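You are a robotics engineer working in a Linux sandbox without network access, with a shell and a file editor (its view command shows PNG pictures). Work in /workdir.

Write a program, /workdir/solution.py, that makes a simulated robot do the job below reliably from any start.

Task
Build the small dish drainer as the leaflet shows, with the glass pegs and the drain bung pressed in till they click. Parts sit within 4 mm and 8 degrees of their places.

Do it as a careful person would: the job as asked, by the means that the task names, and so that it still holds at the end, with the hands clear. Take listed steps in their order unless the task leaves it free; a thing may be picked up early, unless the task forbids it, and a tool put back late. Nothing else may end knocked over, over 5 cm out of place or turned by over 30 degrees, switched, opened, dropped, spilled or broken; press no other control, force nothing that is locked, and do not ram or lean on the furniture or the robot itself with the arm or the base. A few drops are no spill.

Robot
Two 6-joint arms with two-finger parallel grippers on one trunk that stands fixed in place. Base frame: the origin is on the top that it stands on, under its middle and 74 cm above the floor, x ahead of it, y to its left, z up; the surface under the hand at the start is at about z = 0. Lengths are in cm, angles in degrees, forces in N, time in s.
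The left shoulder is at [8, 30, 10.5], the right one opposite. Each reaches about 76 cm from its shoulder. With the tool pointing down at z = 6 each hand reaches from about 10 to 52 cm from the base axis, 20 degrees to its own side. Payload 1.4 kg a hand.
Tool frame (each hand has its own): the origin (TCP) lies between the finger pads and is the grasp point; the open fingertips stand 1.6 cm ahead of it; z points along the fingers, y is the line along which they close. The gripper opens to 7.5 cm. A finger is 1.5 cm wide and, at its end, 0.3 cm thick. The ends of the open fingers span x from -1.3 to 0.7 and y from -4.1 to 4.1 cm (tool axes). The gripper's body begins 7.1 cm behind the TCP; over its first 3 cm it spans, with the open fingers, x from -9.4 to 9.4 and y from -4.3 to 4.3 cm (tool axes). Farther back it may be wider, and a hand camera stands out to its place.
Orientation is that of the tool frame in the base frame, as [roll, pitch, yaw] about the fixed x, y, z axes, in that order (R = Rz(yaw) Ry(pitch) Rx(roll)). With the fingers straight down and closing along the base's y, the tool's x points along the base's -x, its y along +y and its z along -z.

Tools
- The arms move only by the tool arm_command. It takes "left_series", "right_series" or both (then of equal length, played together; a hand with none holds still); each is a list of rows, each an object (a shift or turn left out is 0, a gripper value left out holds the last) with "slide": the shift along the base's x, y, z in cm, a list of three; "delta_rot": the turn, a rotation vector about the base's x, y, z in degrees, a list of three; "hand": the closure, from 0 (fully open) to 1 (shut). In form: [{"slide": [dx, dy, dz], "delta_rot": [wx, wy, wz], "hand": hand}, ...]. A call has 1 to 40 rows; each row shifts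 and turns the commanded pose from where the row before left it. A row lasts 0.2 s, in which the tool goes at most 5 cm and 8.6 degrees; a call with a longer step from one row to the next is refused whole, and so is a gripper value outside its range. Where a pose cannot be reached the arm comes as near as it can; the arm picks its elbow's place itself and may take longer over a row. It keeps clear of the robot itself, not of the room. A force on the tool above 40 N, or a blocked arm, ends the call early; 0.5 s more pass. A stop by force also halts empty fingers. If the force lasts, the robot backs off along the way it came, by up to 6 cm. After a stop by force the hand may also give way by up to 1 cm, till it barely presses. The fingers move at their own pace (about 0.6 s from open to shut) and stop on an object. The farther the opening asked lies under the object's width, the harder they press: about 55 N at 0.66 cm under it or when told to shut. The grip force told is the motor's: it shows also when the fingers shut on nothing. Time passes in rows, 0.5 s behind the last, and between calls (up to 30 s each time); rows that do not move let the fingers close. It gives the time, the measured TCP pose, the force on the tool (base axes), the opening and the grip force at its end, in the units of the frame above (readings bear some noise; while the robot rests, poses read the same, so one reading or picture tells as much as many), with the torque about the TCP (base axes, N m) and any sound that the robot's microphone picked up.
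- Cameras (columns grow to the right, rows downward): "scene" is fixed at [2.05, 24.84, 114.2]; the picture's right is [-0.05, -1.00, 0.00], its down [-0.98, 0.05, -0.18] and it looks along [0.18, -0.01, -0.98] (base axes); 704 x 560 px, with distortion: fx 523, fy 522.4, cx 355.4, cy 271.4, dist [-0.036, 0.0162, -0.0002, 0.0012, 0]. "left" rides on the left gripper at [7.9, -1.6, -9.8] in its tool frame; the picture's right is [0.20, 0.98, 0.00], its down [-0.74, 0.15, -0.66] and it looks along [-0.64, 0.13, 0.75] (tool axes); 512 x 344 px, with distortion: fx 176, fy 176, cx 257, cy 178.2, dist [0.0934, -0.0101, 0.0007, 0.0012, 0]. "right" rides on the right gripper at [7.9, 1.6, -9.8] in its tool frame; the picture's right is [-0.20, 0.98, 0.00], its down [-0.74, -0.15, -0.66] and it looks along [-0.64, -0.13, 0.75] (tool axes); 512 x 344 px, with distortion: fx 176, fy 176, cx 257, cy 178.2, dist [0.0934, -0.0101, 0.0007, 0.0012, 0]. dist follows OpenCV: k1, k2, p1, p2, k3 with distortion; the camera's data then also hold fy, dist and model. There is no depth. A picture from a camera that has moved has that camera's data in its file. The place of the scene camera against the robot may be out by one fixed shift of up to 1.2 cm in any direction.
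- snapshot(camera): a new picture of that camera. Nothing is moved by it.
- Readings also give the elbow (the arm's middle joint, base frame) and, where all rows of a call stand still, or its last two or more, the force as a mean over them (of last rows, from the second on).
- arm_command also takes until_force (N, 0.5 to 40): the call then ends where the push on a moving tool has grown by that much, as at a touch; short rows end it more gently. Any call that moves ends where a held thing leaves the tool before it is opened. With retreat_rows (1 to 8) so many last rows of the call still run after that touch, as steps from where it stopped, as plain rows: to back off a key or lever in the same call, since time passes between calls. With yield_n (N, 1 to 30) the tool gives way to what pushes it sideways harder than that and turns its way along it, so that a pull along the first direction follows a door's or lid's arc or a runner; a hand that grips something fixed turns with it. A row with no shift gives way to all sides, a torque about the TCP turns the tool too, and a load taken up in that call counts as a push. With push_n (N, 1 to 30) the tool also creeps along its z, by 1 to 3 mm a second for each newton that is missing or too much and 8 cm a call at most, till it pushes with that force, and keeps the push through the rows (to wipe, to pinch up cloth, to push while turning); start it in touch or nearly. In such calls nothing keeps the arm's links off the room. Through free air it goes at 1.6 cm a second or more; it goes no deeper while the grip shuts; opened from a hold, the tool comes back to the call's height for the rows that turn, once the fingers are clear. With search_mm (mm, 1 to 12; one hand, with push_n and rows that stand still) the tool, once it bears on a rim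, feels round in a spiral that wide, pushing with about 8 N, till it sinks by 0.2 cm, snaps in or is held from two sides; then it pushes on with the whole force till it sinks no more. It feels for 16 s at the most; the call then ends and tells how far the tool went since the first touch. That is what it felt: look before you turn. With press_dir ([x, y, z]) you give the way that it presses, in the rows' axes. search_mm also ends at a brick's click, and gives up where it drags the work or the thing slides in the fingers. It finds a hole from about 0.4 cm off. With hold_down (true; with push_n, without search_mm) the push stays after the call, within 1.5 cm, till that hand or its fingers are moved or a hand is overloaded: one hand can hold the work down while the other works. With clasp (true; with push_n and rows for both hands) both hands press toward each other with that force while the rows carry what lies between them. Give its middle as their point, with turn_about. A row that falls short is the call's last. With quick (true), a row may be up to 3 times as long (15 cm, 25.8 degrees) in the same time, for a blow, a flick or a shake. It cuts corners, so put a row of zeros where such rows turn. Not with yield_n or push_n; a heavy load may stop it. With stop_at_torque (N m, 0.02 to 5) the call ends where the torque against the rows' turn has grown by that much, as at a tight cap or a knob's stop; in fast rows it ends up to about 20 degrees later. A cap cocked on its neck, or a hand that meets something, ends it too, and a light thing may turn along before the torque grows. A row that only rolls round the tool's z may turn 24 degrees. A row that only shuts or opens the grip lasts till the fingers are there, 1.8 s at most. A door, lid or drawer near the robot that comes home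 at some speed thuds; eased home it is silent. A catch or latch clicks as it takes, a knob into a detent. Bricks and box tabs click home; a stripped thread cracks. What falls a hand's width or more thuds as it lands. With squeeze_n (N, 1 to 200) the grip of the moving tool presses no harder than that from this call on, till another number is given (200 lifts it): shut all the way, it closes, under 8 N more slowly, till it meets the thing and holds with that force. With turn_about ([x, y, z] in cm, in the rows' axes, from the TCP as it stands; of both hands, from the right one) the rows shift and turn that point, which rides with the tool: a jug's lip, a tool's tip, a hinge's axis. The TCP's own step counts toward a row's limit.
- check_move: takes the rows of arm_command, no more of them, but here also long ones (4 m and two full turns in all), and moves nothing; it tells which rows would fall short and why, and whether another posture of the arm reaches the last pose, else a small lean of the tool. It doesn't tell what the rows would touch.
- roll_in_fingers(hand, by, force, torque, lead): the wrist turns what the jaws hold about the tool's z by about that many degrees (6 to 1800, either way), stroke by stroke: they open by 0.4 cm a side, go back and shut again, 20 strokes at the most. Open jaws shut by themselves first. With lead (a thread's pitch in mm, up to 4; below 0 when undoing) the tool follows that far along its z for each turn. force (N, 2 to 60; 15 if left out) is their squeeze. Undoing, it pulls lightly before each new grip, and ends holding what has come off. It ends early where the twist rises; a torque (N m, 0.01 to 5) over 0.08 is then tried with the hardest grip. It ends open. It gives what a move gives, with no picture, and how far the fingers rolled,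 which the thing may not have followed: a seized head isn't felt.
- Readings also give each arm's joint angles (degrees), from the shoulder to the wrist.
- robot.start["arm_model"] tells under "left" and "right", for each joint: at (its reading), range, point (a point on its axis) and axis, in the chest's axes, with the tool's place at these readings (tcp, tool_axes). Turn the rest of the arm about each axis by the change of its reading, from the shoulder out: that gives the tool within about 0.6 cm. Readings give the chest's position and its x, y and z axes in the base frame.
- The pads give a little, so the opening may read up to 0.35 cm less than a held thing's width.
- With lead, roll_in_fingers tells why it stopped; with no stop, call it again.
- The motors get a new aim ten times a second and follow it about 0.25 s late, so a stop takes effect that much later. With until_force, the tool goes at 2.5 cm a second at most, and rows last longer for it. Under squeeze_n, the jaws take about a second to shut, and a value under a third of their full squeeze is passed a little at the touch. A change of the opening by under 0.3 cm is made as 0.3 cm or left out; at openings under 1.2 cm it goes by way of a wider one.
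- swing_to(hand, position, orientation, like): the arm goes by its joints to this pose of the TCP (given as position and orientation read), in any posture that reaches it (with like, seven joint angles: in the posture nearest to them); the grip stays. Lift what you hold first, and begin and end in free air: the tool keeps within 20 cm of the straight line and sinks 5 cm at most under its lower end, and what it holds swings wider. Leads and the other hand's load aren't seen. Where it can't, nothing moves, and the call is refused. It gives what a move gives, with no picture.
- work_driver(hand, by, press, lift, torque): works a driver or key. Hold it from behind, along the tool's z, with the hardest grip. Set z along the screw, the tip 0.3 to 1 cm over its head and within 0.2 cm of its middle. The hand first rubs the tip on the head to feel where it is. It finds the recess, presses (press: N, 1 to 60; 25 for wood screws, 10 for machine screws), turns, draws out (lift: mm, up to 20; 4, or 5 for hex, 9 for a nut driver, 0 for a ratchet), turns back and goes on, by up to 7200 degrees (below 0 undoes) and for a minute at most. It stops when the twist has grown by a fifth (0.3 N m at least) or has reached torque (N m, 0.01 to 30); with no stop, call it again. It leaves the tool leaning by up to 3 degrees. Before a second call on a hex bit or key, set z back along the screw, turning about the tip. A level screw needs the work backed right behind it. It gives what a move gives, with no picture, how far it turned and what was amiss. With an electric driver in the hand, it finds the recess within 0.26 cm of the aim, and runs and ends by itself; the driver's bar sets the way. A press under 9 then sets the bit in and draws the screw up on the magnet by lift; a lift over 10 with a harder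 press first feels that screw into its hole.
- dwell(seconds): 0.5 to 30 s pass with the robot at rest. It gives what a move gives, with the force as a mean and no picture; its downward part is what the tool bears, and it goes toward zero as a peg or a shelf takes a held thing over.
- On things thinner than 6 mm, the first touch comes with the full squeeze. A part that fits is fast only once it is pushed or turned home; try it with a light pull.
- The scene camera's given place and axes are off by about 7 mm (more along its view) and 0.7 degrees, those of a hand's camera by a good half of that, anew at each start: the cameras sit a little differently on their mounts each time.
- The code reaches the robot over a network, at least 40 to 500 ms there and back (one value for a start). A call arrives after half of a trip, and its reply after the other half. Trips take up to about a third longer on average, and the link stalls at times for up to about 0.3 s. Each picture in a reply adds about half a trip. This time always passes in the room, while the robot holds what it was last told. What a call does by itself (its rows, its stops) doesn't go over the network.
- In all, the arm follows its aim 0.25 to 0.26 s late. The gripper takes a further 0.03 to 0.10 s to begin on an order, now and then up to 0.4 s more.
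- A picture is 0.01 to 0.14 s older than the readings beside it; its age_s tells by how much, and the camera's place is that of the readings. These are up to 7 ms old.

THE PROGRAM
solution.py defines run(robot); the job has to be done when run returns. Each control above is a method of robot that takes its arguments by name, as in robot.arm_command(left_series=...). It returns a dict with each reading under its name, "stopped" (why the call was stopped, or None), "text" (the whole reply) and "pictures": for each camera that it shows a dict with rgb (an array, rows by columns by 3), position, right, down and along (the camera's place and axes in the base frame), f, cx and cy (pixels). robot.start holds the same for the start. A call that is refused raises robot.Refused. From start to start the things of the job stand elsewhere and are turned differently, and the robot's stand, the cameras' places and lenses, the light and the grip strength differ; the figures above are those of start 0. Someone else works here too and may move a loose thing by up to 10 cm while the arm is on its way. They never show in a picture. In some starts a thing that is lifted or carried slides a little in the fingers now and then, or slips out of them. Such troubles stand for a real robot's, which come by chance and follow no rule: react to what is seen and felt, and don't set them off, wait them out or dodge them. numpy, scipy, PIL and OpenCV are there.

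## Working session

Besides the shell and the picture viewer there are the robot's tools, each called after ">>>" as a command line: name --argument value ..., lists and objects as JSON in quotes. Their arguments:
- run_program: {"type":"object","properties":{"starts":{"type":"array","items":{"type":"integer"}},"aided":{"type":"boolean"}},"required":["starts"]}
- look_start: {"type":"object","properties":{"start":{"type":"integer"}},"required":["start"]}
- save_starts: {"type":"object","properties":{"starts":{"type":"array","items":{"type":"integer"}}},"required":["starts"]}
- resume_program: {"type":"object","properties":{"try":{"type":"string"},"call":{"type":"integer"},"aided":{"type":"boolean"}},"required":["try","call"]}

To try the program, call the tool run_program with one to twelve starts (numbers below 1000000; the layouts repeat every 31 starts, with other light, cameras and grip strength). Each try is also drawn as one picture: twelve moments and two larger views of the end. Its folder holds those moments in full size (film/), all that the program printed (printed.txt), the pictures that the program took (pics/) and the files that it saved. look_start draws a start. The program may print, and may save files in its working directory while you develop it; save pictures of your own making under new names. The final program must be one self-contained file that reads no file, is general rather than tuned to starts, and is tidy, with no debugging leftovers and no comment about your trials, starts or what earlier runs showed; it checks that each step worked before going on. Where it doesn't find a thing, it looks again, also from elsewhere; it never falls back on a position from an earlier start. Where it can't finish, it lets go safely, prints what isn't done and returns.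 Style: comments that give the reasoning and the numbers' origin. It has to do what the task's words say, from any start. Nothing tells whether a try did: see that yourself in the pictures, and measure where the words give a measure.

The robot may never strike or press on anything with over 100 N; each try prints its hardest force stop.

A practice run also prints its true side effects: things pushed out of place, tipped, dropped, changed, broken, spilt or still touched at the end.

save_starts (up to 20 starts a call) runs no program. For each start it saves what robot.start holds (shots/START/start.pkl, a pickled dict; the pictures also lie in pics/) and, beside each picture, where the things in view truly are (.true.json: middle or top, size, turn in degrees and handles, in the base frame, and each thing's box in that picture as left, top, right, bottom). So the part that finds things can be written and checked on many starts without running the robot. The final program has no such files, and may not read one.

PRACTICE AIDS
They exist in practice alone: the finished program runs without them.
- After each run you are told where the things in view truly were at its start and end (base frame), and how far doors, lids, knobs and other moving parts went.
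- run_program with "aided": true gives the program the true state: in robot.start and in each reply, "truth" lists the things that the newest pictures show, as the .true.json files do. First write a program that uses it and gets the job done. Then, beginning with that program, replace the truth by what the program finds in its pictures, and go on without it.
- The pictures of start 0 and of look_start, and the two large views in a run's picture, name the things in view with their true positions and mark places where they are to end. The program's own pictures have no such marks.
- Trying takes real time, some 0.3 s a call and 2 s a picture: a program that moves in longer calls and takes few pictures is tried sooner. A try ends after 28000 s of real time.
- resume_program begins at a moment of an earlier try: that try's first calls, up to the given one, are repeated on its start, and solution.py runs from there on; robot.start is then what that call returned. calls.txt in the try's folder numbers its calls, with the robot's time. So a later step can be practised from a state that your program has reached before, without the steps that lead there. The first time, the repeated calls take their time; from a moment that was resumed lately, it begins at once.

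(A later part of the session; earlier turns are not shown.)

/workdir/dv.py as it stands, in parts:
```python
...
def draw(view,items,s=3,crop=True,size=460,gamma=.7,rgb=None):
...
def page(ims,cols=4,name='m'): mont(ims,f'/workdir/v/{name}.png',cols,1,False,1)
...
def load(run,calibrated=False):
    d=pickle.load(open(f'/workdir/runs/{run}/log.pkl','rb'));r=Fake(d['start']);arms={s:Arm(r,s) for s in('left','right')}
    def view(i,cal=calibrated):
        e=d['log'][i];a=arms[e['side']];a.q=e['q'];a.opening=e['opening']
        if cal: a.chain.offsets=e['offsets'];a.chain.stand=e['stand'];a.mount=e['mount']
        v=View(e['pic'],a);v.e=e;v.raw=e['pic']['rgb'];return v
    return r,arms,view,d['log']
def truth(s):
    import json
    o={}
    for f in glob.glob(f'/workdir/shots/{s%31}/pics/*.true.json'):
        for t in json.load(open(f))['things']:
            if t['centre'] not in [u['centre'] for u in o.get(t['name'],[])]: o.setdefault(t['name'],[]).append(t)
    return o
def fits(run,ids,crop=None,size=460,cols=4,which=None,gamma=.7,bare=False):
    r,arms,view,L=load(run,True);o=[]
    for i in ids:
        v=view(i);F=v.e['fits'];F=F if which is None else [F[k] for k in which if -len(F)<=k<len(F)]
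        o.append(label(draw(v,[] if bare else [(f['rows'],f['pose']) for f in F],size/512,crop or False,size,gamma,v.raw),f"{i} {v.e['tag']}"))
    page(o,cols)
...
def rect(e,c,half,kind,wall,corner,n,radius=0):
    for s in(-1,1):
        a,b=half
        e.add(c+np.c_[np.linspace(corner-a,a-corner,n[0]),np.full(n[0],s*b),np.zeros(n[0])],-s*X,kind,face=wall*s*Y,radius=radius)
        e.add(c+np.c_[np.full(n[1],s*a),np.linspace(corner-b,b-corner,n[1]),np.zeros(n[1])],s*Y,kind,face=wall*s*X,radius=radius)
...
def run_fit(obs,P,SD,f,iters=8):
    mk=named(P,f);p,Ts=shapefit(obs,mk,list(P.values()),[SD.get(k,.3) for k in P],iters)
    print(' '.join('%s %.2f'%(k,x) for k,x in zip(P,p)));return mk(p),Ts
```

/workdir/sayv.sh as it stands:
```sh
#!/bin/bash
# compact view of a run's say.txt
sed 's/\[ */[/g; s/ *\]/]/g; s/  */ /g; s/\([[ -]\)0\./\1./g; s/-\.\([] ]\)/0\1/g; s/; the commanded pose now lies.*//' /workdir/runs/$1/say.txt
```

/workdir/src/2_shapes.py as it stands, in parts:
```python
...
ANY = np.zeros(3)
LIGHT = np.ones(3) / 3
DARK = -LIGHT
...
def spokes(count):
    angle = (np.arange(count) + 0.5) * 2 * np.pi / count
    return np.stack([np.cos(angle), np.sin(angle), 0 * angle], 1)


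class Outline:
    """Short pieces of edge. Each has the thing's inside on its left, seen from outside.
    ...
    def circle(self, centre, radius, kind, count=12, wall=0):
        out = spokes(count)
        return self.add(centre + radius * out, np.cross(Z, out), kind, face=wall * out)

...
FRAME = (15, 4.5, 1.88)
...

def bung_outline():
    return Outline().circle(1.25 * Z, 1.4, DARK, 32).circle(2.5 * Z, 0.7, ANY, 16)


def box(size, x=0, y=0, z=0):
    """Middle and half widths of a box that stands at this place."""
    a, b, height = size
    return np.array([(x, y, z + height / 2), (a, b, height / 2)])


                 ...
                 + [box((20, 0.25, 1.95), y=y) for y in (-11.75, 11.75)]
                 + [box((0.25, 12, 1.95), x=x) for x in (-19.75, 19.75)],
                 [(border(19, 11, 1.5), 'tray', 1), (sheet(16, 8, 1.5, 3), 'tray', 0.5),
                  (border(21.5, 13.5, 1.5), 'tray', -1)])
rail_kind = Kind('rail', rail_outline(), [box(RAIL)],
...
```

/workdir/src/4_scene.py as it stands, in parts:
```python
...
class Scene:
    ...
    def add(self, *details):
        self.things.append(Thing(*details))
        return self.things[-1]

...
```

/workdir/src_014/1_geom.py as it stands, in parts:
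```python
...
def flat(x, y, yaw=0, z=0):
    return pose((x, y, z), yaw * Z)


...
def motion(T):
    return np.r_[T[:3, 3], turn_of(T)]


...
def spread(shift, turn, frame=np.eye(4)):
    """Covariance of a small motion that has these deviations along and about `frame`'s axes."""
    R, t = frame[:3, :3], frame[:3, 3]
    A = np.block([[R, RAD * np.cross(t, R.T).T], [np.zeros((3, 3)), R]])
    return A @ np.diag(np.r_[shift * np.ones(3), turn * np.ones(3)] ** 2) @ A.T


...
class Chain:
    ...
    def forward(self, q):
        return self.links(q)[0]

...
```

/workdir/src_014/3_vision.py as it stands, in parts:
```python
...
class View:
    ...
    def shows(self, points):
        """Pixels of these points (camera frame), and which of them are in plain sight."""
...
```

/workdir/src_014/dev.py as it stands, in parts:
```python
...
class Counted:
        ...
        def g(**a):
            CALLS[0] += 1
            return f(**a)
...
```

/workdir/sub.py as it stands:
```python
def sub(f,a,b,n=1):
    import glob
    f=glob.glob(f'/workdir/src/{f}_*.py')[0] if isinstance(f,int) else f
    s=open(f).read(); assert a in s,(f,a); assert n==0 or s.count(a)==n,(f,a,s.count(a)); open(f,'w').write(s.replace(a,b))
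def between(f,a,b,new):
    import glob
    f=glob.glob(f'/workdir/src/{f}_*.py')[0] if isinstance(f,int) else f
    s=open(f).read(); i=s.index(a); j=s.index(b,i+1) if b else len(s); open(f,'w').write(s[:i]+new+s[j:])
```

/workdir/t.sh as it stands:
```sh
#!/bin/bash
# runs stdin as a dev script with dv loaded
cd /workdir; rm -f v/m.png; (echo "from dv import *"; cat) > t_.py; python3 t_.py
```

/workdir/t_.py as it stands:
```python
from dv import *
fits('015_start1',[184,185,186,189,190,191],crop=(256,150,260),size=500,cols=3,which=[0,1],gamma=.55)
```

View /workdir/v/m.png

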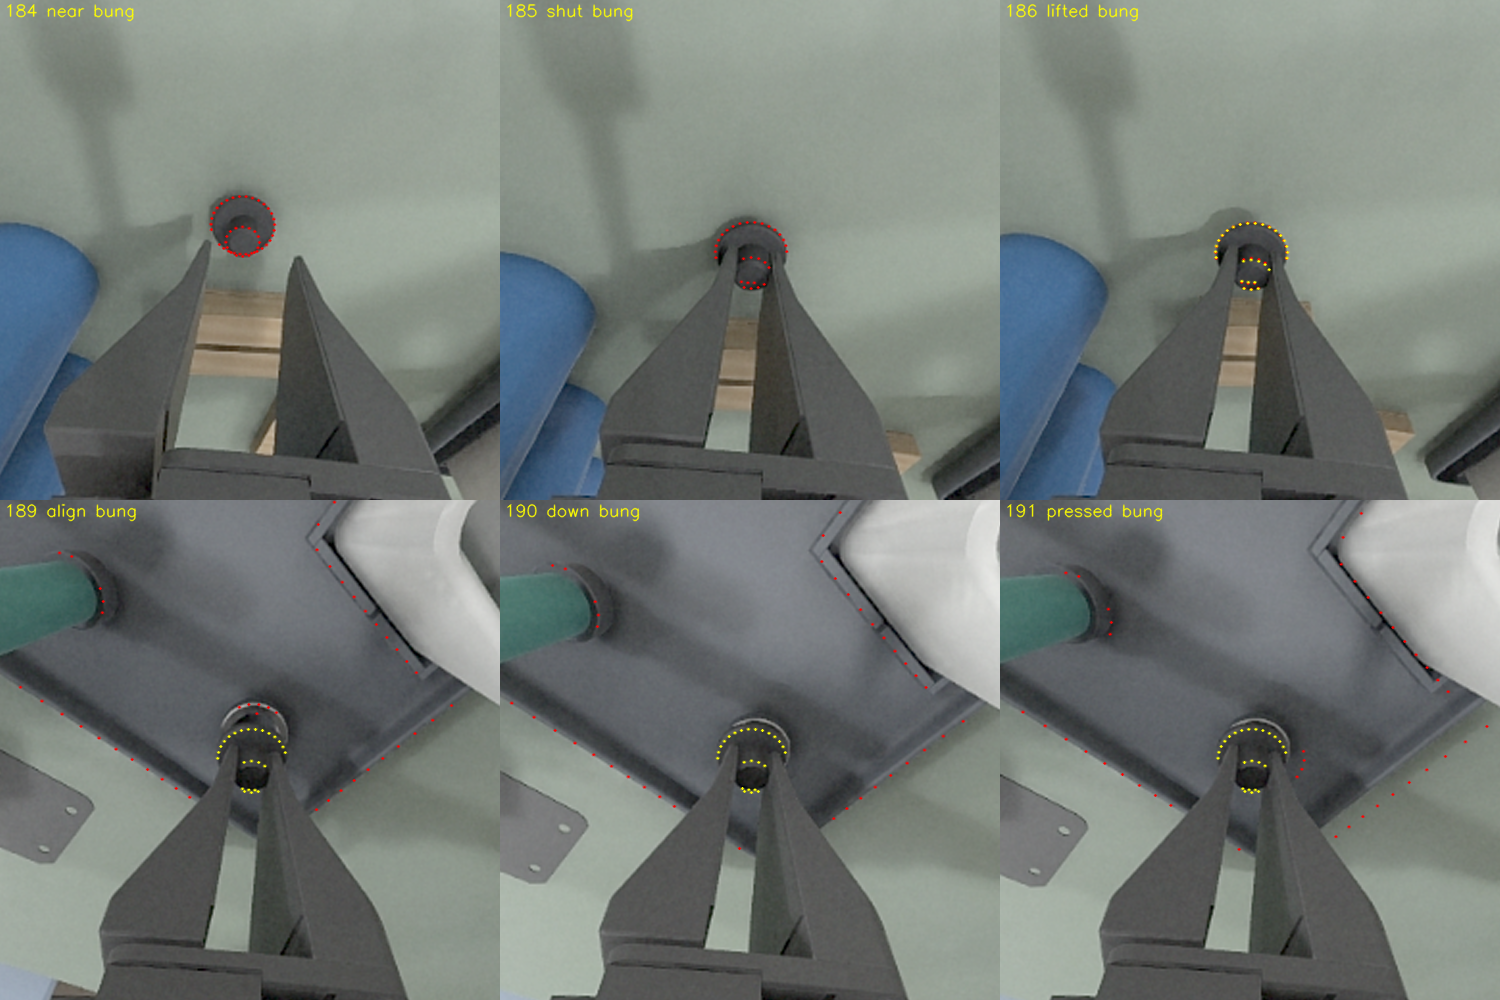

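```bash
cd /workdir && ./t.sh <<'E'
r,arms,view,L=load('015_start5',True)
a=arms['left'];print(a.chain.low,a.chain.high)
for i in range(39,47):
    v=view(i);print(i,v.e['tag'],v.q,a.chain.forward(v.q)[:3,3])
fits('015_start5',[11,12,13,15,41,45],size=740,cols=2,which=[0,-2],gamma=.8)
E
./sayv.sh 015_start5 | grep -o 'stopped in.*' | sort | uniq -c | sort -rn | head -5 | cut -c1-200; grep -m2 -o 'stopped in.*' runs/015_start5/say.txt; ./sayv.sh 015_start5 | cut -c1-250 | awk '/^== hoop 1/{p=1} /^== cup/{p=0} p' | grep  'TROUB\|^ >.*until\|search\|off\|==' | sed 's/.*held/held/' | head -50
```

```text
[-148.  -88.    2.  -88.    2. -118.] [173. 118. 175.  88. 178. 118.]
39 over hoop [-35.05  -7.96  94.1   54.26  87.16 -50.73] [32.7  52.18 23.23]
40 align hoop [-30.61  -5.09 112.29  32.48  87.08 -48.04] [36.79 51.21 14.36]
41 align hoop [-30.66  -5.09 115.73  28.55  87.52 -47.13] [36.74 51.3  12.94]
42 align hoop [-30.94  -4.89 115.46  29.65  87.5  -47.21] [36.41 51.3  12.75]
43 align hoop [-31.28  -4.71 115.79  29.27  87.43 -47.77] [36.31 51.51 12.52]
44 align hoop [-31.24  -4.95 115.41  29.67  87.28 -47.76] [36.34 51.46 12.82]
45 down hoop [-30.94  -4.17 120.7   21.83  87.43 -48.25] [36.95 51.65 10.63]
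46 pressed hoop [-30.84  -4.06 122.28  19.35  87.68 -48.26] [37.09 51.73 10.11]
      3 stopped in row 7 (left hand): the force on the tool changed by as much as was asked 
      2 stopped in row 12 (left hand): the force on the tool changed by as much as was asked 
      2 stopped in row 11 (left hand): the force on the tool changed by as much as was asked 
      1 stopped in row 9 (left hand): the force on the tool changed by as much as was asked 
      1 stopped in row 8 (left hand): it sank and bears again, or is held from two sides ['the left tool went since the first touch: [.07, -.09, -1.1]']
stopped in row 7 (left hand): the force on the tool changed by as much as was asked 
stopped in row 12 (left hand): the force on the tool changed by as much as was asked 
== hoop 1 151
held .81 81 [.08 -.03 -.01 .21 -.14 -.01] slid .85 [.13 .01 -.02 .44 .07 -.18] off [.09 -.5 3.71 -.26 .4 -1.63]
held .74 81 [.04 -.07 0 .12 -.04 .14] slid .85 [.08 .02 .19 1.15 -.19 .06] off [.15 -.02 2.45 .04 -.4 -.42]
 >169 t380 l p [35.43 45.26 11.65] z [.42 .35 -.84] F [-1.8 .1 -1.2] op .47 {'until_force': 6} stopped in row 9 (left hand): the force on the tool changed by as much as was asked 
held .49 70 [-.05 .05 -.02 .09 .09 -.06] slid .84 [.58 -.3 .28 -.96 -2.46 -.96] SLID off [.65 .43 1.62 .16 -2.8 -.49]
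 >171 t399 l p [35.05 44.87 9.6] z [.5 .36 -.79] F [4.4 -1.6 9.] op .47 {'push_n': 10, 'press_dir': [0, 0, -1], 'search_mm': 5} ['the left tool went since the first touch: [-.15, -.45, -.06]']
held .80 55 [.06 .01 -.01 .05 -.13 .71] slid .88 [-.52 -.2 .04 -1.03 3.95 1.87] off [1.45 .59 -.12 3.54 -7.81 -1.9]
held .76 55 [-.01 .07 . .06 -.02 .18] slid .82 [-.66 -.29 .1 -1.39 4.84 2.47] off [1.51 .78 -.15 3.7 -8.09 -2.44]
== hoop 0 177
held .90 83 [.03 -.03 0 -.31 -.18 .4] slid .90 [.04 -.05 -.04 -.57 -.38 .63] off [.05 -.13 3.69 -.74 .42 -.83]
held .77 83 [.01 -.05 -.05 -.26 -.13 .55] slid .85 [.12 -.03 -.33 -.91 .12 .28] off [0 -.12 2.3 -.33 .07 -.33]
 >195 t450 l p [34.78 41.35 10.37] z [.43 .33 -.84] F [-.9 .6 .1] op .47 {'until_force': 6} 
held .83 64 [.02 -.02 -.07 .06 -.13 .47] slid .89 [.29 .09 -.32 -.1 -.67 .17] off [.05 .05 -.02 .51 -.6 -.14]
held .54 61 [.06 -.13 -.01 -.18 -.1 -.03] slid .79 [.93 -.27 -.2 -2.39 -3.79 -.92] SLID off [1.15 .63 -.35 .47 -4.52 -1.6]
== hoop 0 201
held .80 79 [. -.03 -.02 -.16 0 .47] slid .86 [.05 -.02 -.21 -.54 -.02 .49] off [-.27 .05 3.68 -.12 .65 -.37]
held .84 79 [.01 -.04 -.02 -.27 -.07 .35] slid .89 [0 -.06 -.12 -.61 -.09 .52] off [-.04 .02 2.29 -.13 .09 -.45]
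 >219 t500 l p [34.03 38.13 11.83] z [.24 .24 -.94] F [-.2 -.2 -1.6] op .51 {'until_force': 6} stopped in row 7 (left hand): the force on the tool changed by as much as was asked 
held .72 79 [0 -.08 -.02 -.29 .03 .43] slid .88 [.03 -.18 -.1 -1.31 -.26 .53] SLID off [-.05 -.12 1.48 -.89 -.51 -.15]
 >221 t519 l p [34.61 38.05 11.56] z [.2 .31 -.93] F [-5.6 2.3 10.6] op .51 {'push_n': 10, 'press_dir': [0, 0, -1], 'search_mm': 5} ['the left tool went since the first touch: [.42, .01, -.11]']
held .42 74 [.05 -.06 .01 -.17 -.1 .08] slid .92 [1.17 -.36 .13 -1.85 -6.29 -2.73] SLID off [.89 .45 1.41 1.96 -3.27 -4.]
TROUBLE the hoop did not enter its seat
== hoop 1 223
held .63 82 [.03 -.03 . -.09 -.03 .22] slid .78 [-.09 -.05 .22 .31 2.44 1.2] SLID off [-.78 -.03 3.96 -.08 3.59 1.14]
held .80 80 [-.03 -.03 -.01 -.06 .21 .06] slid .86 [-.03 -.03 -.12 -.52 1.11 -.09] off [-.15 .11 2.37 .8 .17 1.21]
held .76 79 [-.02 -.03 0 -.07 .17 .08] slid .83 [-.13 -.1 -.26 -1.21 2.08 .17] off [-.19 -.1 2.46 -.17 .27 -.43]
held .77 79 [-.02 -.03 -.01 -.06 .12 .04] slid .84 [-.02 -.01 -.15 -.32 1.25 0] off [-.43 -.17 2.33 -.33 .74 -.5]
held .78 79 [-.02 -.03 0 -.06 .15 .12] slid .73 [-.1 -.01 -.16 -.45 1.9 .17] off [-.21 -.32 2.4 -.19 .34 .03]
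 >239 t553 l p [34.39 38.34 9.92] z [.21 .3 -.93] F [.7 -.6 4.8] op .47 {'until_force': 6} 
held .84 55 [.06 -.03 .03 -.16 -.03 .04] slid .84 [-.22 -.18 .04 -1.25 2.3 .42] off [.08 .04 -.16 .01 -.38 .4]
held .53 55 [-.03 .02 -.02 .14 .05 .07] slid .91 [.81 -.15 .12 -.72 -3.83 -1.79] SLID off [.65 .57 -.17 .99 -3.87 -1.31]
== hoop 0 245
held .81 79 [. .02 -.01 .09 -.1 .21] slid .81 [.09 .08 -.36 -.21 .26 -.12] off [-.2 .19 3.79 -.04 .22 .39]
held .80 79 [-.02 . -.02 .1 .03 .22] slid .87 [.08 .08 -.46 -.18 .45 -.18] off [.09 -.08 2.38 . -.23 -.21]
 >263 t604 l p [33.41 34.86 10.04] z [.26 .38 -.89] F [.2 -.5 1.3] op .51 {'until_force': 6} 
held .88 59 [.01 -.01 -.01 .08 .03 .22] slid .85 [-.14 -.04 -.11 -.2 1.14 .64] off [0 -.06 -.09 .04 -.07 -.19]
held .55 55 [.11 -.13 -.01 -.14 -.15 .23] slid .81 [.51 -.32 -.07 -1.8 -1.58 -.91] SLID off [.57 .55 -.24 .4 -1.8 -1.52]
== hoop 0 269
held .84 80 [.04 .05 . .26 -.1 .14] slid .85 [.11 .12 -.28 .24 .41 -.15] off [-.16 -.03 3.85 .04 .21 .02]
held .85 80 [.01 .02 -.01 .2 .03 .21] slid .80 [-.21 -.15 -.37 -1.65 1.97 .77] off [-.01 .01 2.42 .03 0 .09]
 >287 t656 l p [32.87 31.6 10.11] z [.26 .38 -.89] F [-2. -.2 1.1] op .47 {'until_force': 6} stopped in row 14 (left hand): the force on the tool changed by as much as was asked 
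held .88 57 [.06 -.07 . -.07 -.05 .16] slid .89 [-.11 -.18 .05 -.65 .95 .73] off [.03 .04 -.12 -.13 . -.46]
held .47 57 [.08 -.11 -.01 -.11 -.11 .2] slid .80 [.43 -.43 -.19 -2.84 -1.33 -.81] SLID off [.45 .38 -.33 -1.12 -1.54 -1.28]
```

View /workdir/v/m.png

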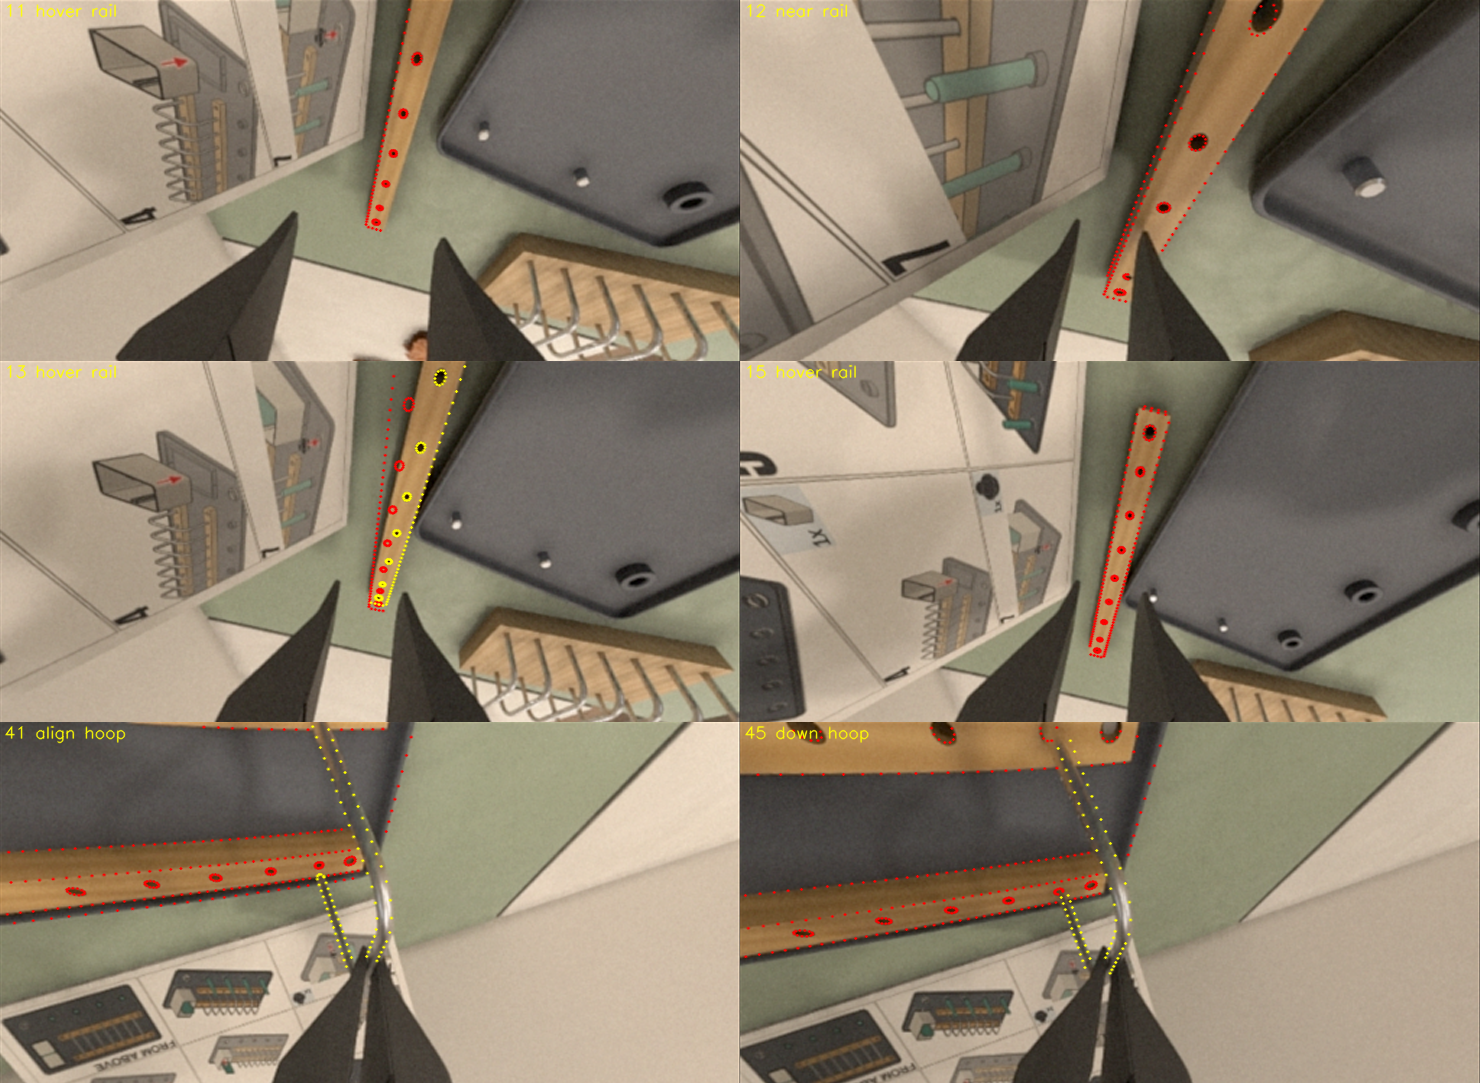

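```bash
cd /workdir && cat ex4.py ctl1.py | cut -c1-220; ls runs/012_start4; head -c 1500 runs/012_start4/say.txt; grep -h -o 'the commanded pose now lies.*' runs/*/*.txt | head -3
```

```text
def rows_via(arm,qs,step=2.5):
    poses=[arm.told.forward(q) for q in [arm.q,*qs]];rows=[]
    for a,b in zip(poses,poses[1:]):
        rows.append({'slide':list(b[:3,3]-a[:3,3]),'delta_rot':list(turn_of(b[:3,:3]@a[:3,:3].T))})
    return rows
def run(robot):
    robot=Counted(robot);j=Job(robot);arm=j.left;rng=np.random.default_rng(0);P=np.array([0,0,8.])
    for place,yaw,lean in (((31,16,14),0,10),((35,35,6),90,0),((20,40,13),40,10)):
        G=shifted(facing(yaw)@pose(turn=-lean*Y),place)
        for mode in (0,1,2,0,1,2):
            g=shifted(G,rng.normal(0,.3,3));q=arm.chain.solve(g,arm.q)[0]
            arm.follow([arm.chain.solve(shifted(G,2*Z),arm.q)[0]],rest=3)
            err=lambda g:np.r_[carry(arm.pose,P)-carry(g,P),turn_of(arm.pose[:3,:3]@g[:3,:3].T)[2]]*10
            o=[]
            for k in range(4):
                up=lambda h:arm.chain.solve(shifted(g,h*Z),q)[0]
                if mode==0: arm.follow([q],step=.7)
                else:
                    d=up(.8)-q;s=np.where(d<0,-1,1);d=s*np.maximum(abs(d),[1,1,1,1.5,1.5,1.5])
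                    qs=[q+d,q+d,q+d/2,q] if mode==1 else [q+d,q+d,q+.75*d,q+d/2,q+d/4,q]
                    arm.send(rows_via(arm,qs)+[{}]*2)
                o.append(err(g)[[0,1,2]].round(1))
            for k in range(3):
                arm.send([{'slide':[0,0,-.15]}]*2+[{}]*2);o.append(err(g)[[0,1,2]].round(1))
            say(place,mode,*o)
from vis0 import *
import sys
np.set_printoptions(precision=2,suppress=True,linewidth=200)
st=pickle.load(open('shots/1/start.pkl','rb'));K=Kin(st,'left')
log=[e for e in pickle.load(open('runs/005_start1/log.pkl','rb')) if e['kind']=='move']
qp=K.at
for e in log[:26]:
    q0=np.array(e['left_joint angles'])[[0,1,3,4,5,6]]
    q=K.ik(np.array(e['left_position']),RM(e['left_orientation']),q0)[0];qc=K.ik(e['cp'],e['cR'],q0)[0]
    print((qc-qp).round(0),'err',q-qc,'read',q0-q);qp=qc
calls.txt
film
film.png
pics
printed.txt
say.txt
solution.py
(31, 16, 14) 0 [-0.9  1.1 -0.3] [-0.3  1.  -0.3] [0.7 0.8 0.3] [ 0.5  0.5 -0.1] [ 1.   0.4 -4.1] [ 1.   0.6 -6.5] [  1.3   1.  -10.2]
(31, 16, 14) 1 [-2.8 -0.1  1. ] [ 0.5 -0.4 -0.4] [0.6 0.1 0.4] [ 0.5 -0.   0.4] [-0.7  0.3 -2.8] [-0.3  0.7 -5. ] [ 0.1 -0.1 -7.8]
(31, 16, 14) 2 [-4.5 -0.1 -0.2] [ 0.3 -0.6  0.4] [ 0.5 -0.4  0.4] [ 0.2  0.6 -0.1] [-0.1 -0.1 -2.9] [ 0.1 -0.6 -5.5] [-0.   0.  -8.6]
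(31, 16, 14) 0 [-2.8  1.   0.9] [-0.5  0.5  0.3] [ 0.4  1.5 -1. ] [ 3.  -0.4  1.1] [-0.5  0.5 -1.6] [-0.2  1.1 -5. ] [ 0.4  0.5 -7.3]
(31, 16, 14) 1 [-1.   1.5 -0.9] [-0.3 -0.3  0.2] [-1.1 -0.5  0.8] [ 0.2  0.4 -1.1] [ 0.7  0.  -3.1] [ 0.6  0.1 -6.4] [ 2.   0.5 -7.9]
(31, 16, 14) 2 [-3.5  0.5 -0.1] [ 1.1  0.9 -1. ] [-0.9 -0.7 -0.1] [0.4 0.1 0.8] [ 0.6 -0.5 -2.5] [ 0.5 -0.5 -5.7] [-0.4  0.1 -9.8]
(35, 35, 6) 0 [-0.2 -1.5  0.3] [ 0.3 -0.9  0.7] [ 0.7 -1.4 -0.1] [ 2.6 -0.2 -0. ] [ 1.3  0.  -1.7] [ 0.5 -0.  -4.6] [ 0.7 -0.1 -7. ]
(35, 35, 6) 1 [-3.4  1.5  3.1] [ 0.5  1.6 -0.8] [ 1.9 -0.6 -1. ] [-2.2 -0.1  0.3] [-2.2 -0.4 -3.1] [-2.2 -0.5 -6. ] [-1.8 -0.9 -8.5]
(35, 35, 6) 2 [-2.6  1.   4. ] [ 0.4  0.3 -0.7] [-0.9  1.2 -0.8] [ 0.4 -0.5 -1. ] [ 1.2 -0.4 -3. ] [ 0.6  0.1 -5.9] [ 0.9 -0.  -7.9]
(35, 35, 6) 0 [-2.5 -1.2  1.1] [ 0.3 -1.2 -0.4] [1.2 0.3 0.2] [1.3 0.2 0.4] [ 0.5 -0.2 -1.2] [ 0.3  0.5 -4.1] [ 0.7  0.6 -7.1]
(35, 35, 6) 1 [-1.1  0.5  3.8] [-1.3 -0.6 -2.2] [ 0.5 -0.3  1.5] [-0.6  1.  -0. ] [-0.2  0.2 -3.9] [-0.1  0.3 -7. ] [ -0.    0.3 -10.3]
(35, 35, 6) 2 [-2.4  1.7  3.8] [-0.2  0.the commanded pose now lies on the row's line, as far along as the tool got ["stopped in row 9 (left hand): the force on the tool changed by as much as was asked; the commanded pose now lies on the row's line, as far along as the tool got", "left joints allow a turn about the tool's z of=[150.0, -90.0]", "stopped in row 9 (left hand)=the force on the tool changed by as much as was asked; the commanded pose now lies on the row's line, as far along as the tool got"]
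the commanded pose now lies on the row's line, as far along as the tool got ["stopped in row 5 (left hand): the force on the tool changed by as much as was asked; the commanded pose now lies on the row's line, as far along as the tool got", "stopped in row 5 (left hand)=the force on the tool changed by as much as was asked; the commanded pose now lies on the row's line, as far along as the tool got"]
```

```bash
cd /workdir && ./t.sh <<'E'
print(truth(5)['drain bung'])
fits('015_start1',[131,133,134,135,139,142],crop=(256,120,250),size=500,cols=3,which=[1,2],gamma=1)
E
./sayv.sh 015_start5 | cut -c1-250 | awk '/^== cup/{p=1} /^== peg/{p=0} p' | grep  'TROUB\|^ >.*until\|search\|off\|==' | sed 's/.*site/site/;s/slid.*off/off/' | head -30; ./sayv.sh 015_start1 | cut -c1-250 | awk '/^== hoop/{p=1} /^== cup/{p=0} p' | grep  'TROUB\|search\|off\|==' | sed 's/.*off/off/' | tr '\n' ' '
```

```text
[{'name': 'drain bung', 'centre': [11.3, 13.2, 1.3], 'size': [2.8, 2.8, 2.5], 'yaw': -58.0, 'tilt': 0, 'foot_top_z': [0.0, 2.5], 'box': [331, 386, 345, 401]}]
== cup 0 293
 v124 base .97 189 [.09 .21 .05 .12 -.01 -.18] held .70 135 [-.02 .03 -.01 .13 .08 -.06] off [-.02 .26 2.99 .38 .14 -.15]
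 v125 base .98 176 [-.06 .07 .03 .07 -.04 .04] held .69 137 [-.03 .03 0 .14 .08 -.13] off [-.05 -.07 1.6 -.33 .13 -.2]
 >311 t703 l p [31.04 22.3 7.99] z [.17 -.04 -.98] F [-2.2 .4 1.6] op 5.54 {'until_force': 6} stopped in row 6 (left hand): the force on the tool changed by as much as was asked 
 v126 base .96 190 [-.04 -.01 .01 .06 .03 .18] held .69 137 [-.02 .04 0 .26 .07 -.14] off [-.05 .04 1.1 .03 .15 -.23]
 >313 t714 l p [31.1 22.07 6.91] z [.18 -.02 -.98] F [1.3 .9 2.3] op 5.54 {'push_n': 10, 'press_dir': [0, 0, -1], 'search_mm': 5} stopped in row 8 (left hand): it sank and bears again, or is held from two sides ['the left tool went since the first to
 v127 base 1.00 206 [.12 .06 .02 .05 -.05 -.25] held .66 132 [-.02 .09 .05 1.1 .22 .24] off [.01 -.08 .03 .36 -.84 .89]
 v128 base .98 201 [.01 .02 -.03 .02 -.03 -.05] held .65 132 [-.01 .11 .05 1.2 .17 .17] off [-.01 -.05 .01 .13 -.93 .78]
== divider 0 319
site .78 160 [-.16 .26 -.02 0 .04 -1.11] held 1.00 48 [-.01 .05 .01 .22 -.01 .07] off [0 -.02 10.22 -5.12 -.55 1.9]
site .79 159 [-.13 .26 -.03 . .04 -.97] held .94 48 [. .06 .01 .15 -.05 -.02] off [.02 . 8.66 -.15 .02 -.27]
 >337 t768 l p [31.16 22.34 9.53] z [-.04 -.17 -.98] F [-.1 -.2 .8] op .31 {'until_force': 6} 
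site .89 146 [-.04 .13 -.05 .01 0 -.48] held .80 10 [0 -.01 . .04 . -.01] off [-.11 -.11 -.02 .3 .11 -.68]
site .91 145 [-.06 .18 -.08 .01 -.03 -.62] held .00 8 [. . . . . .] off [-.1 -.12 -.09 -.04 .05 -.53]
== hoop 0 73 off [-.08 .41 3.74 .26 .19 -.95] off [-.07 .04 2.53 -.02 .13 -.23] off [-.05 -.21 1.52 .18 .43 .11]  >93 t223 l p [30.97 46.42 10.04] z [.4 .27 -.88] F [2.3 -.3 7.1] op .49 {'push_n': 10, 'press_dir': [0, 0, -1], 'search_mm': 5} ['the left tool went since the first touch: [-.05, -.34, -.03]'] off [-.55 -.54 -.3 -2.55 2.93 -1.53] off [-.73 -.65 -.35 -2.71 3.41 -1.78] == hoop 0 99 off [0 .14 3.7 .13 -.01 -1.05] off [-.03 .1 2.34 .52 .21 -.43] off [-.09 -.03 -.08 -.07 -.06 .16] off [-.84 -.52 -.3 .37 3.08 -1.34] == hoop 0 123 off [.36 -.07 3.93 -.22 -.11 -.53] off [-.11 -.04 2.4 .29 .18 -.17] off [-.12 -.1 -.2 .05 -.02 .16] off [-.71 -.41 -.32 .7 2.84 -1.08] == hoop 0 147 off [.52 .13 3.7 .24 -.75 -.07] off [-.13 .1 2.55 .23 .22 -.1] off [.22 .07 2.29 .21 -.36 .05] off [.34 .05 2.37 .11 -.62 -.01] off [.36 .02 2.42 .02 -.65 -.05] off [-.04 -.01 -.14 -.07 -.21 -.04] off [-.57 -.37 -.02 .54 2.83 -1.] == hoop 0 180 off [.27 .21 3.76 .43 -1.02 -.52] off [-.01 .06 2.21 .3 -.05 .03] off [-.02 .06 . .39 .14 .04] off [-.21 -.3 -.01 .69 1.25 -.68] == hoop 0 204 off [.35 .33 3.83 .75 -1.29 -.94] off [.09 .03 2.2 -.07 .35 .16] off [-.05 .07 -.11 .09 .43 .29] off [-.51 -.39 -.21 .86 2.01 -1.21] == hoop 0 228 off [.21 .33 3.67 .49 -.79 .63] off [-.16 .21 2.35 .37 .36 .6] off [.03 -.08 2.61 -.2 -.06 -.22] off [.16 -.12 2.45 -.29 -.41 -.32] off [.17 -.18 2.33 -.29 -.38 -.14] off [.08 -.26 1.66 -.36 .13 .26]  >257 t526 l p [30.66 26.29 10.] z [.19 .48 -.86] F [.8 -1.4 2.6] op .48 {'push_n': 10, 'press_dir': [0, 0, -1], 'search_mm': 5} stopped in row 8 (left hand): it sank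 and bears again, or is held from two sides ['the left tool went since the first tou off [-.62 -.71 .15 -1.74 2.35 -2.09] off [-.71 -.87 .13 -2.43 2.74 -2.43] 
```

View /workdir/v/m.png

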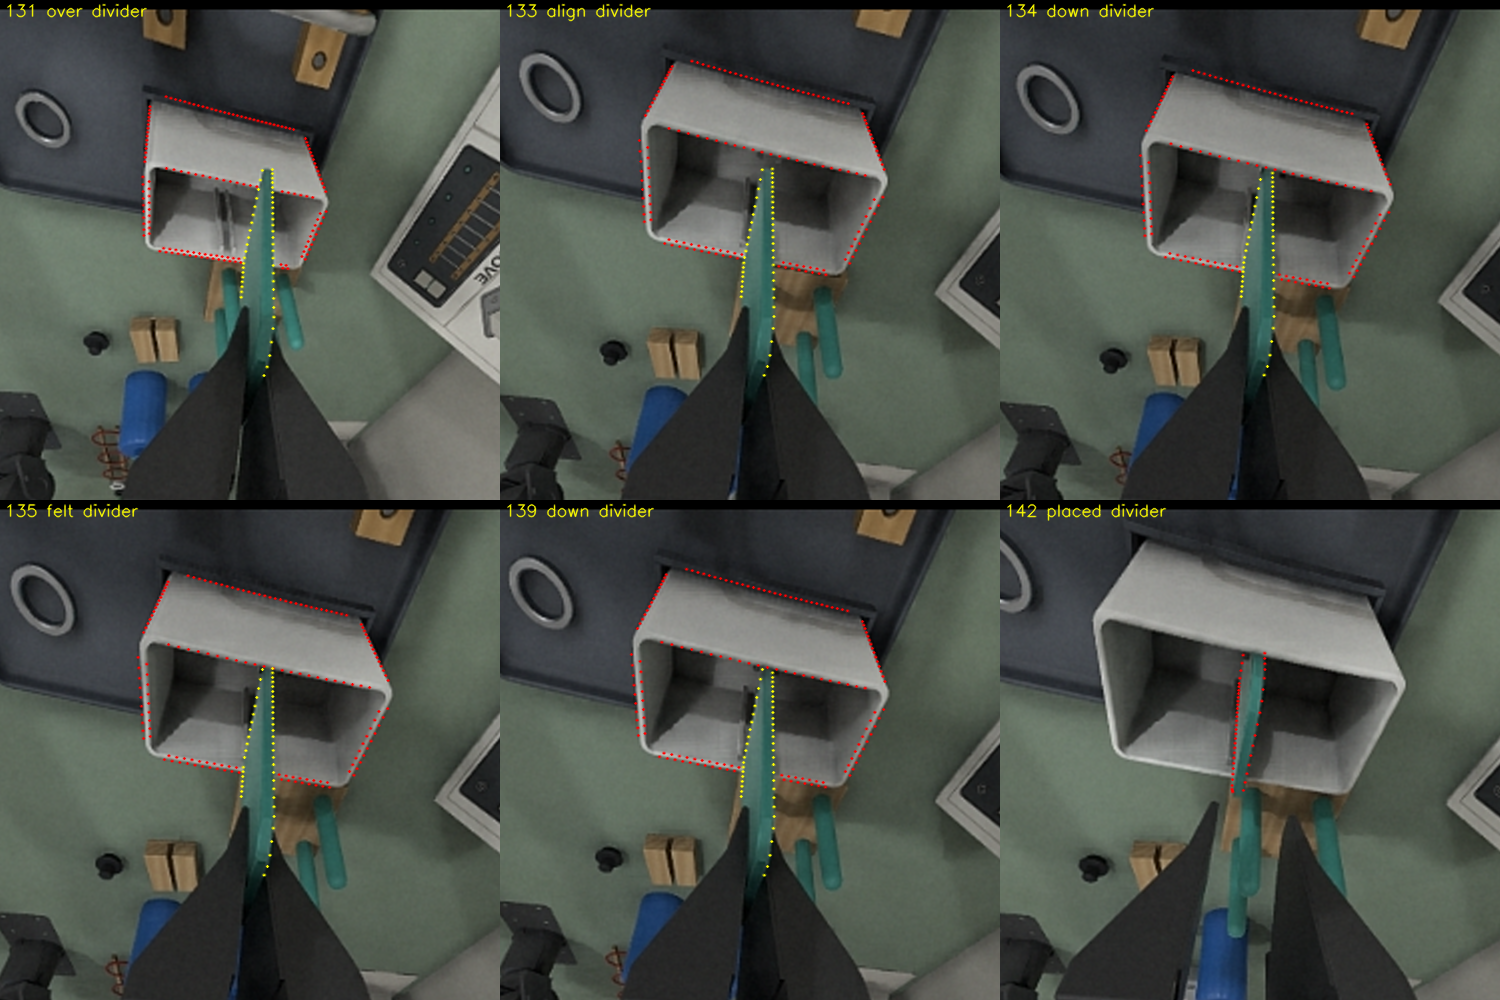

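```bash
cd /workdir && ./t.sh <<'E'
obs=[]
for run,ids in (('015_start1',[183,184,185,186]),('015_start5',[180,181,182,183]),('014_start1',[54,55])):
    r,arms,view,L=load(run,True)
    for i in ids:
        import copy
        v=view(i);v.arm=copy.deepcopy(v.arm);f=v.e['fits'][0]
        obs.append((v,f['pose'],spread((.2,.2,.08),(.3,.3,.01)),None))
P=dict(rs=1.0,z1=.8,rf=1.4,z2=1.25,rk=.68,z3=2.5)
def mk(g):
    e=Outline()
    e.circle(0*Z,g.rs,DARK,16,wall=1).circle(g.z1*Z,g.rf,DARK,32,wall=1).circle(g.z2*Z,g.rf,DARK,32,wall=-1)
    e.circle(g.z3*Z,g.rk,ANY,16)
    return e.rows
rows,Ts=run_fit(obs,P,dict(z3=.02,rf=.02),mk)
page([draw(o[0],[(rows,T)],size=360,gamma=.45,rgb=o[0].raw) for o,T in zip(obs,Ts)],5)
E
```

```text
p [1.106 0.927 1.371 1.198 0.696 2.486] 
sd [0.016 0.043 0.009 0.041 0.008 0.019]
share [0.91 0.87 0.85 0.76 0.92 0.91 0.85 0.85 0.89 0.87]
rs 1.11 z1 0.93 rf 1.37 z2 1.20 rk 0.70 z3 2.49
```

View /workdir/v/m.png

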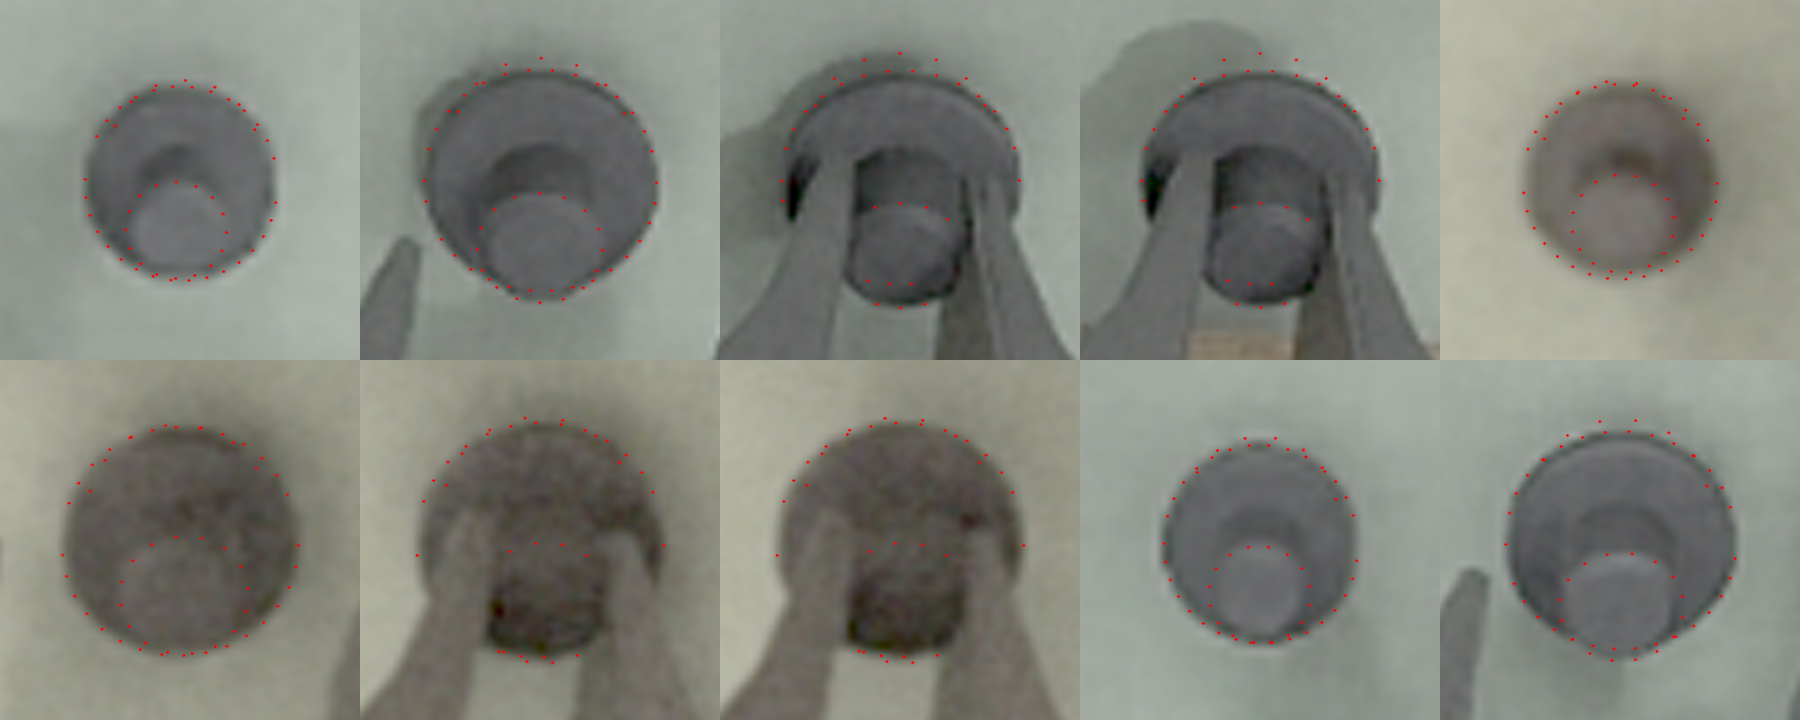

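```bash
cd /workdir && ./t.sh <<'E'
obs=[]
for run,ids in (('015_start1',[183,184,185,186,187,188,189]),('015_start5',[180,181,182,183,184,185,186]),('014_start1',[54,55])):
    r,arms,view,L=load(run,True)
    for i in ids:
        import copy
        v=view(i);v.arm=copy.deepcopy(v.arm);f=v.e['fits'][0 if 'bung' in v.e['tag'] and v.e['tag'][:2] in('ho','ne','sh','li') else 1]
        G=f['pose'] if i not in(189,) else obs[-1][1]
        obs.append((v,G,spread((.2,.2,.08),(.3,.3,.01)),None))
P=dict(z1=.9,rf=1.4,z2=1.25,rk=.68,z3=2.5)
def mk(g):
    e=Outline();out=spokes(36);t=np.cross(Z,out)
    e.circle(g.z1*Z,g.rf,DARK,36,wall=1).add(g.z2*Z+g.rf*out,t,DARK,face=out+.65*Z,back=out)
    e.add(g.z3*Z+g.rk*out[::2],t[::2],DARK,face=-out[::2]-.4*Z)
    return e.rows
rows,Ts=run_fit(obs,P,dict(z3=.02,rf=.02),mk)
page([draw(o[0],[(rows,T)],size=220,gamma=.45,rgb=o[0].raw) for o,T in zip(obs,Ts)],8)
E
```

```text
p [1.001 1.362 1.292 0.722 2.497] 
sd [0.072 0.009 0.074 0.037 0.02 ]
share [1.   1.   1.   1.   0.91 0.91 0.73 1.   1.   1.   1.   0.88 0.69 0.61 1.   1.  ]
z1 1.00 rf 1.36 z2 1.29 rk 0.72 z3 2.50
```

View /workdir/v/m.png

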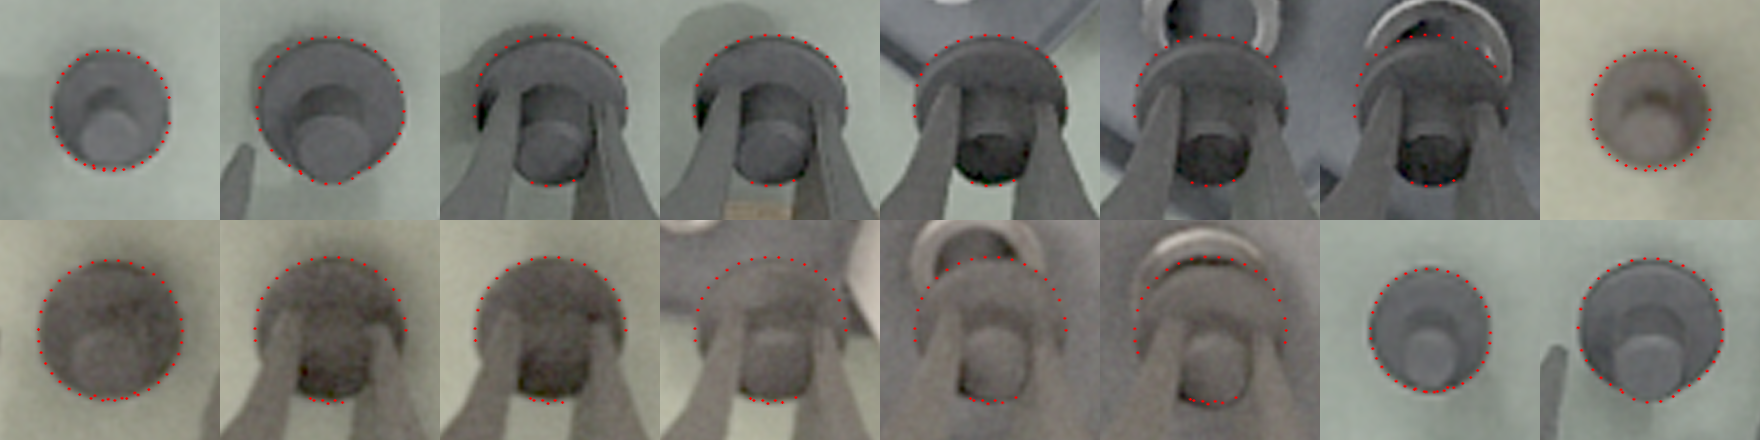

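```bash
cd /workdir && python3 - <<'E'
from sub import *
between(2,'def bung_outline','def box(','''def bung_outline():
    """Only the silhouette shows. Seen aslant, the knob takes over from the flange's far side."""
    edges, out = Outline().circle(0.95 * Z, 1.37, DARK, 48, wall=1), spokes(48)
    edges.add(1.25 * Z + 1.37 * out, np.cross(Z, out), DARK, face=out + 0.65 * Z, back=out)
    out = spokes(24)
    return edges.add(2.5 * Z + 0.71 * out, np.cross(Z, out), DARK, face=-out - 0.4 * Z)


''')
sub(2,'''                 + [box((0.25, 12, 1.95), x=x) for x in (-19.75, 19.75)],''','''                 + [box((0.25, 12, 1.95), x=x) for x in (-19.75, 19.75)]
                 + [box((0.14, 5.86, FRAME[2]), FRAME[0] + x, FRAME[1]) for x in (-3.05, 3.05)]
                 + [box((3.18, 0.14, FRAME[2]), FRAME[0], FRAME[1] + y) for y in (-5.73, 5.73)],''')
E
./t.sh <<'E'
import copy
obs=[]
for run,ids in (('015_start1',[126,131,133,136,137,140,142]),('015_start5',[129,134,135,137,139]),('014_start1',[21,26])):
    r,arms,view,L=load(run,True)
    for i in ids:
        v=view(i);v.arm=copy.deepcopy(v.arm);f=v.e['fits'][0]
        if f['share']<.9 or len(f['rows'])<200: print('skip',run,i,v.e['tag']);continue
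        G=f['pose']@flat(15,4.5,0,.8)
        C=inv(G);eye=C[:3,3]
        keep=(lambda rows,t=v.e['tag']:(rows[:,2]>1.5)&((abs(rows[:,1])>1.6)|('cup' in t)))
        obs.append((v,G,spread((.1,.1,.04),(.1,.1,.8)),keep))
P=dict(a=2.82,b=5.56,ai=2.54,bi=5.23,h=8.5,cx=2.22,cy=4.86)
def mk(g):
    e=Outline();top=g.h*Z
    rect(e,top,(g.a,g.b),LIGHT,-1,.8,(10,24));rect(e,top,(g.ai,g.bi),DARK,0,.7,(10,24))
    for x,y in itertools.product((-1,1),repeat=2):
        ends=np.array([(g.cx*x,g.cy*y,1.6),(g.cx*x,g.cy*y,8)])
        seg(e,*ends[::x*y],14,LIGHT,face=x*X,back=y*Y,radius=.63);seg(e,*ends[::-x*y],14,LIGHT,face=y*Y,back=x*X,radius=.63)
    return e.rows
rows,Ts=run_fit(obs,P,{},mk)
for o,T in zip(obs,Ts):print(o[0].e['tag'],motion(inv(o[1])@T))
print(truth(1)['cutlery cup'])
E
```

```text
p [2.793 5.476 2.48  5.182 8.472 2.189 4.845] 
sd [0.008 0.012 0.006 0.011 0.03  0.012 0.013]
share [0.9  0.92 1.   0.94 1.   0.94 1.   0.92 0.86 0.97 0.92 1.   0.9  0.94]
a 2.79 b 5.48 ai 2.48 bi 5.18 h 8.47 cx 2.19 cy 4.84
placed cup [ 0.03  0.04  0.02 -0.03  0.   -0.39]
over divider [-0.05  0.05 -0.01  0.    0.   -0.6 ]
align divider [-0.03  0.04 -0.01  0.   -0.01 -0.65]
over divider [-0.    0.01 -0.01  0.01  0.02  0.02]
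align divider [ 0.01  0.02 -0.01 -0.01  0.01 -0.04]
felt divider [ 0.09  0.13  0.   -0.01  0.21 -0.1 ]
placed divider [ 0.06  0.06 -0.02  0.01 -0.02  0.07]
placed cup [ 0.04 -0.05  0.03 -0.02 -0.04  0.2 ]
over divider [-0.04 -0.05 -0.01  0.    0.03  0.14]
align divider [-0.06 -0.06  0.03  0.04  0.02 -0.31]
down divider [-0.08  0.01  0.02  0.02 -0.05 -0.85]
placed divider [-0.11  0.02  0.02  0.03  0.02 -0.9 ]
placed cup [-0.02 -0.   -0.03 -0.02  0.01 -0.36]
over divider [-0.05 -0.03 -0.01  0.01  0.01 -0.54]
[{'name': 'cutlery cup', 'centre': [19.4, 4.5, 4.3], 'size': [5.6, 11.0, 8.5], 'yaw': -87.0, 'tilt': 0, 'foot_top_z': [0.0, 8.5], 'box': [407, 354, 454, 415]}]
```

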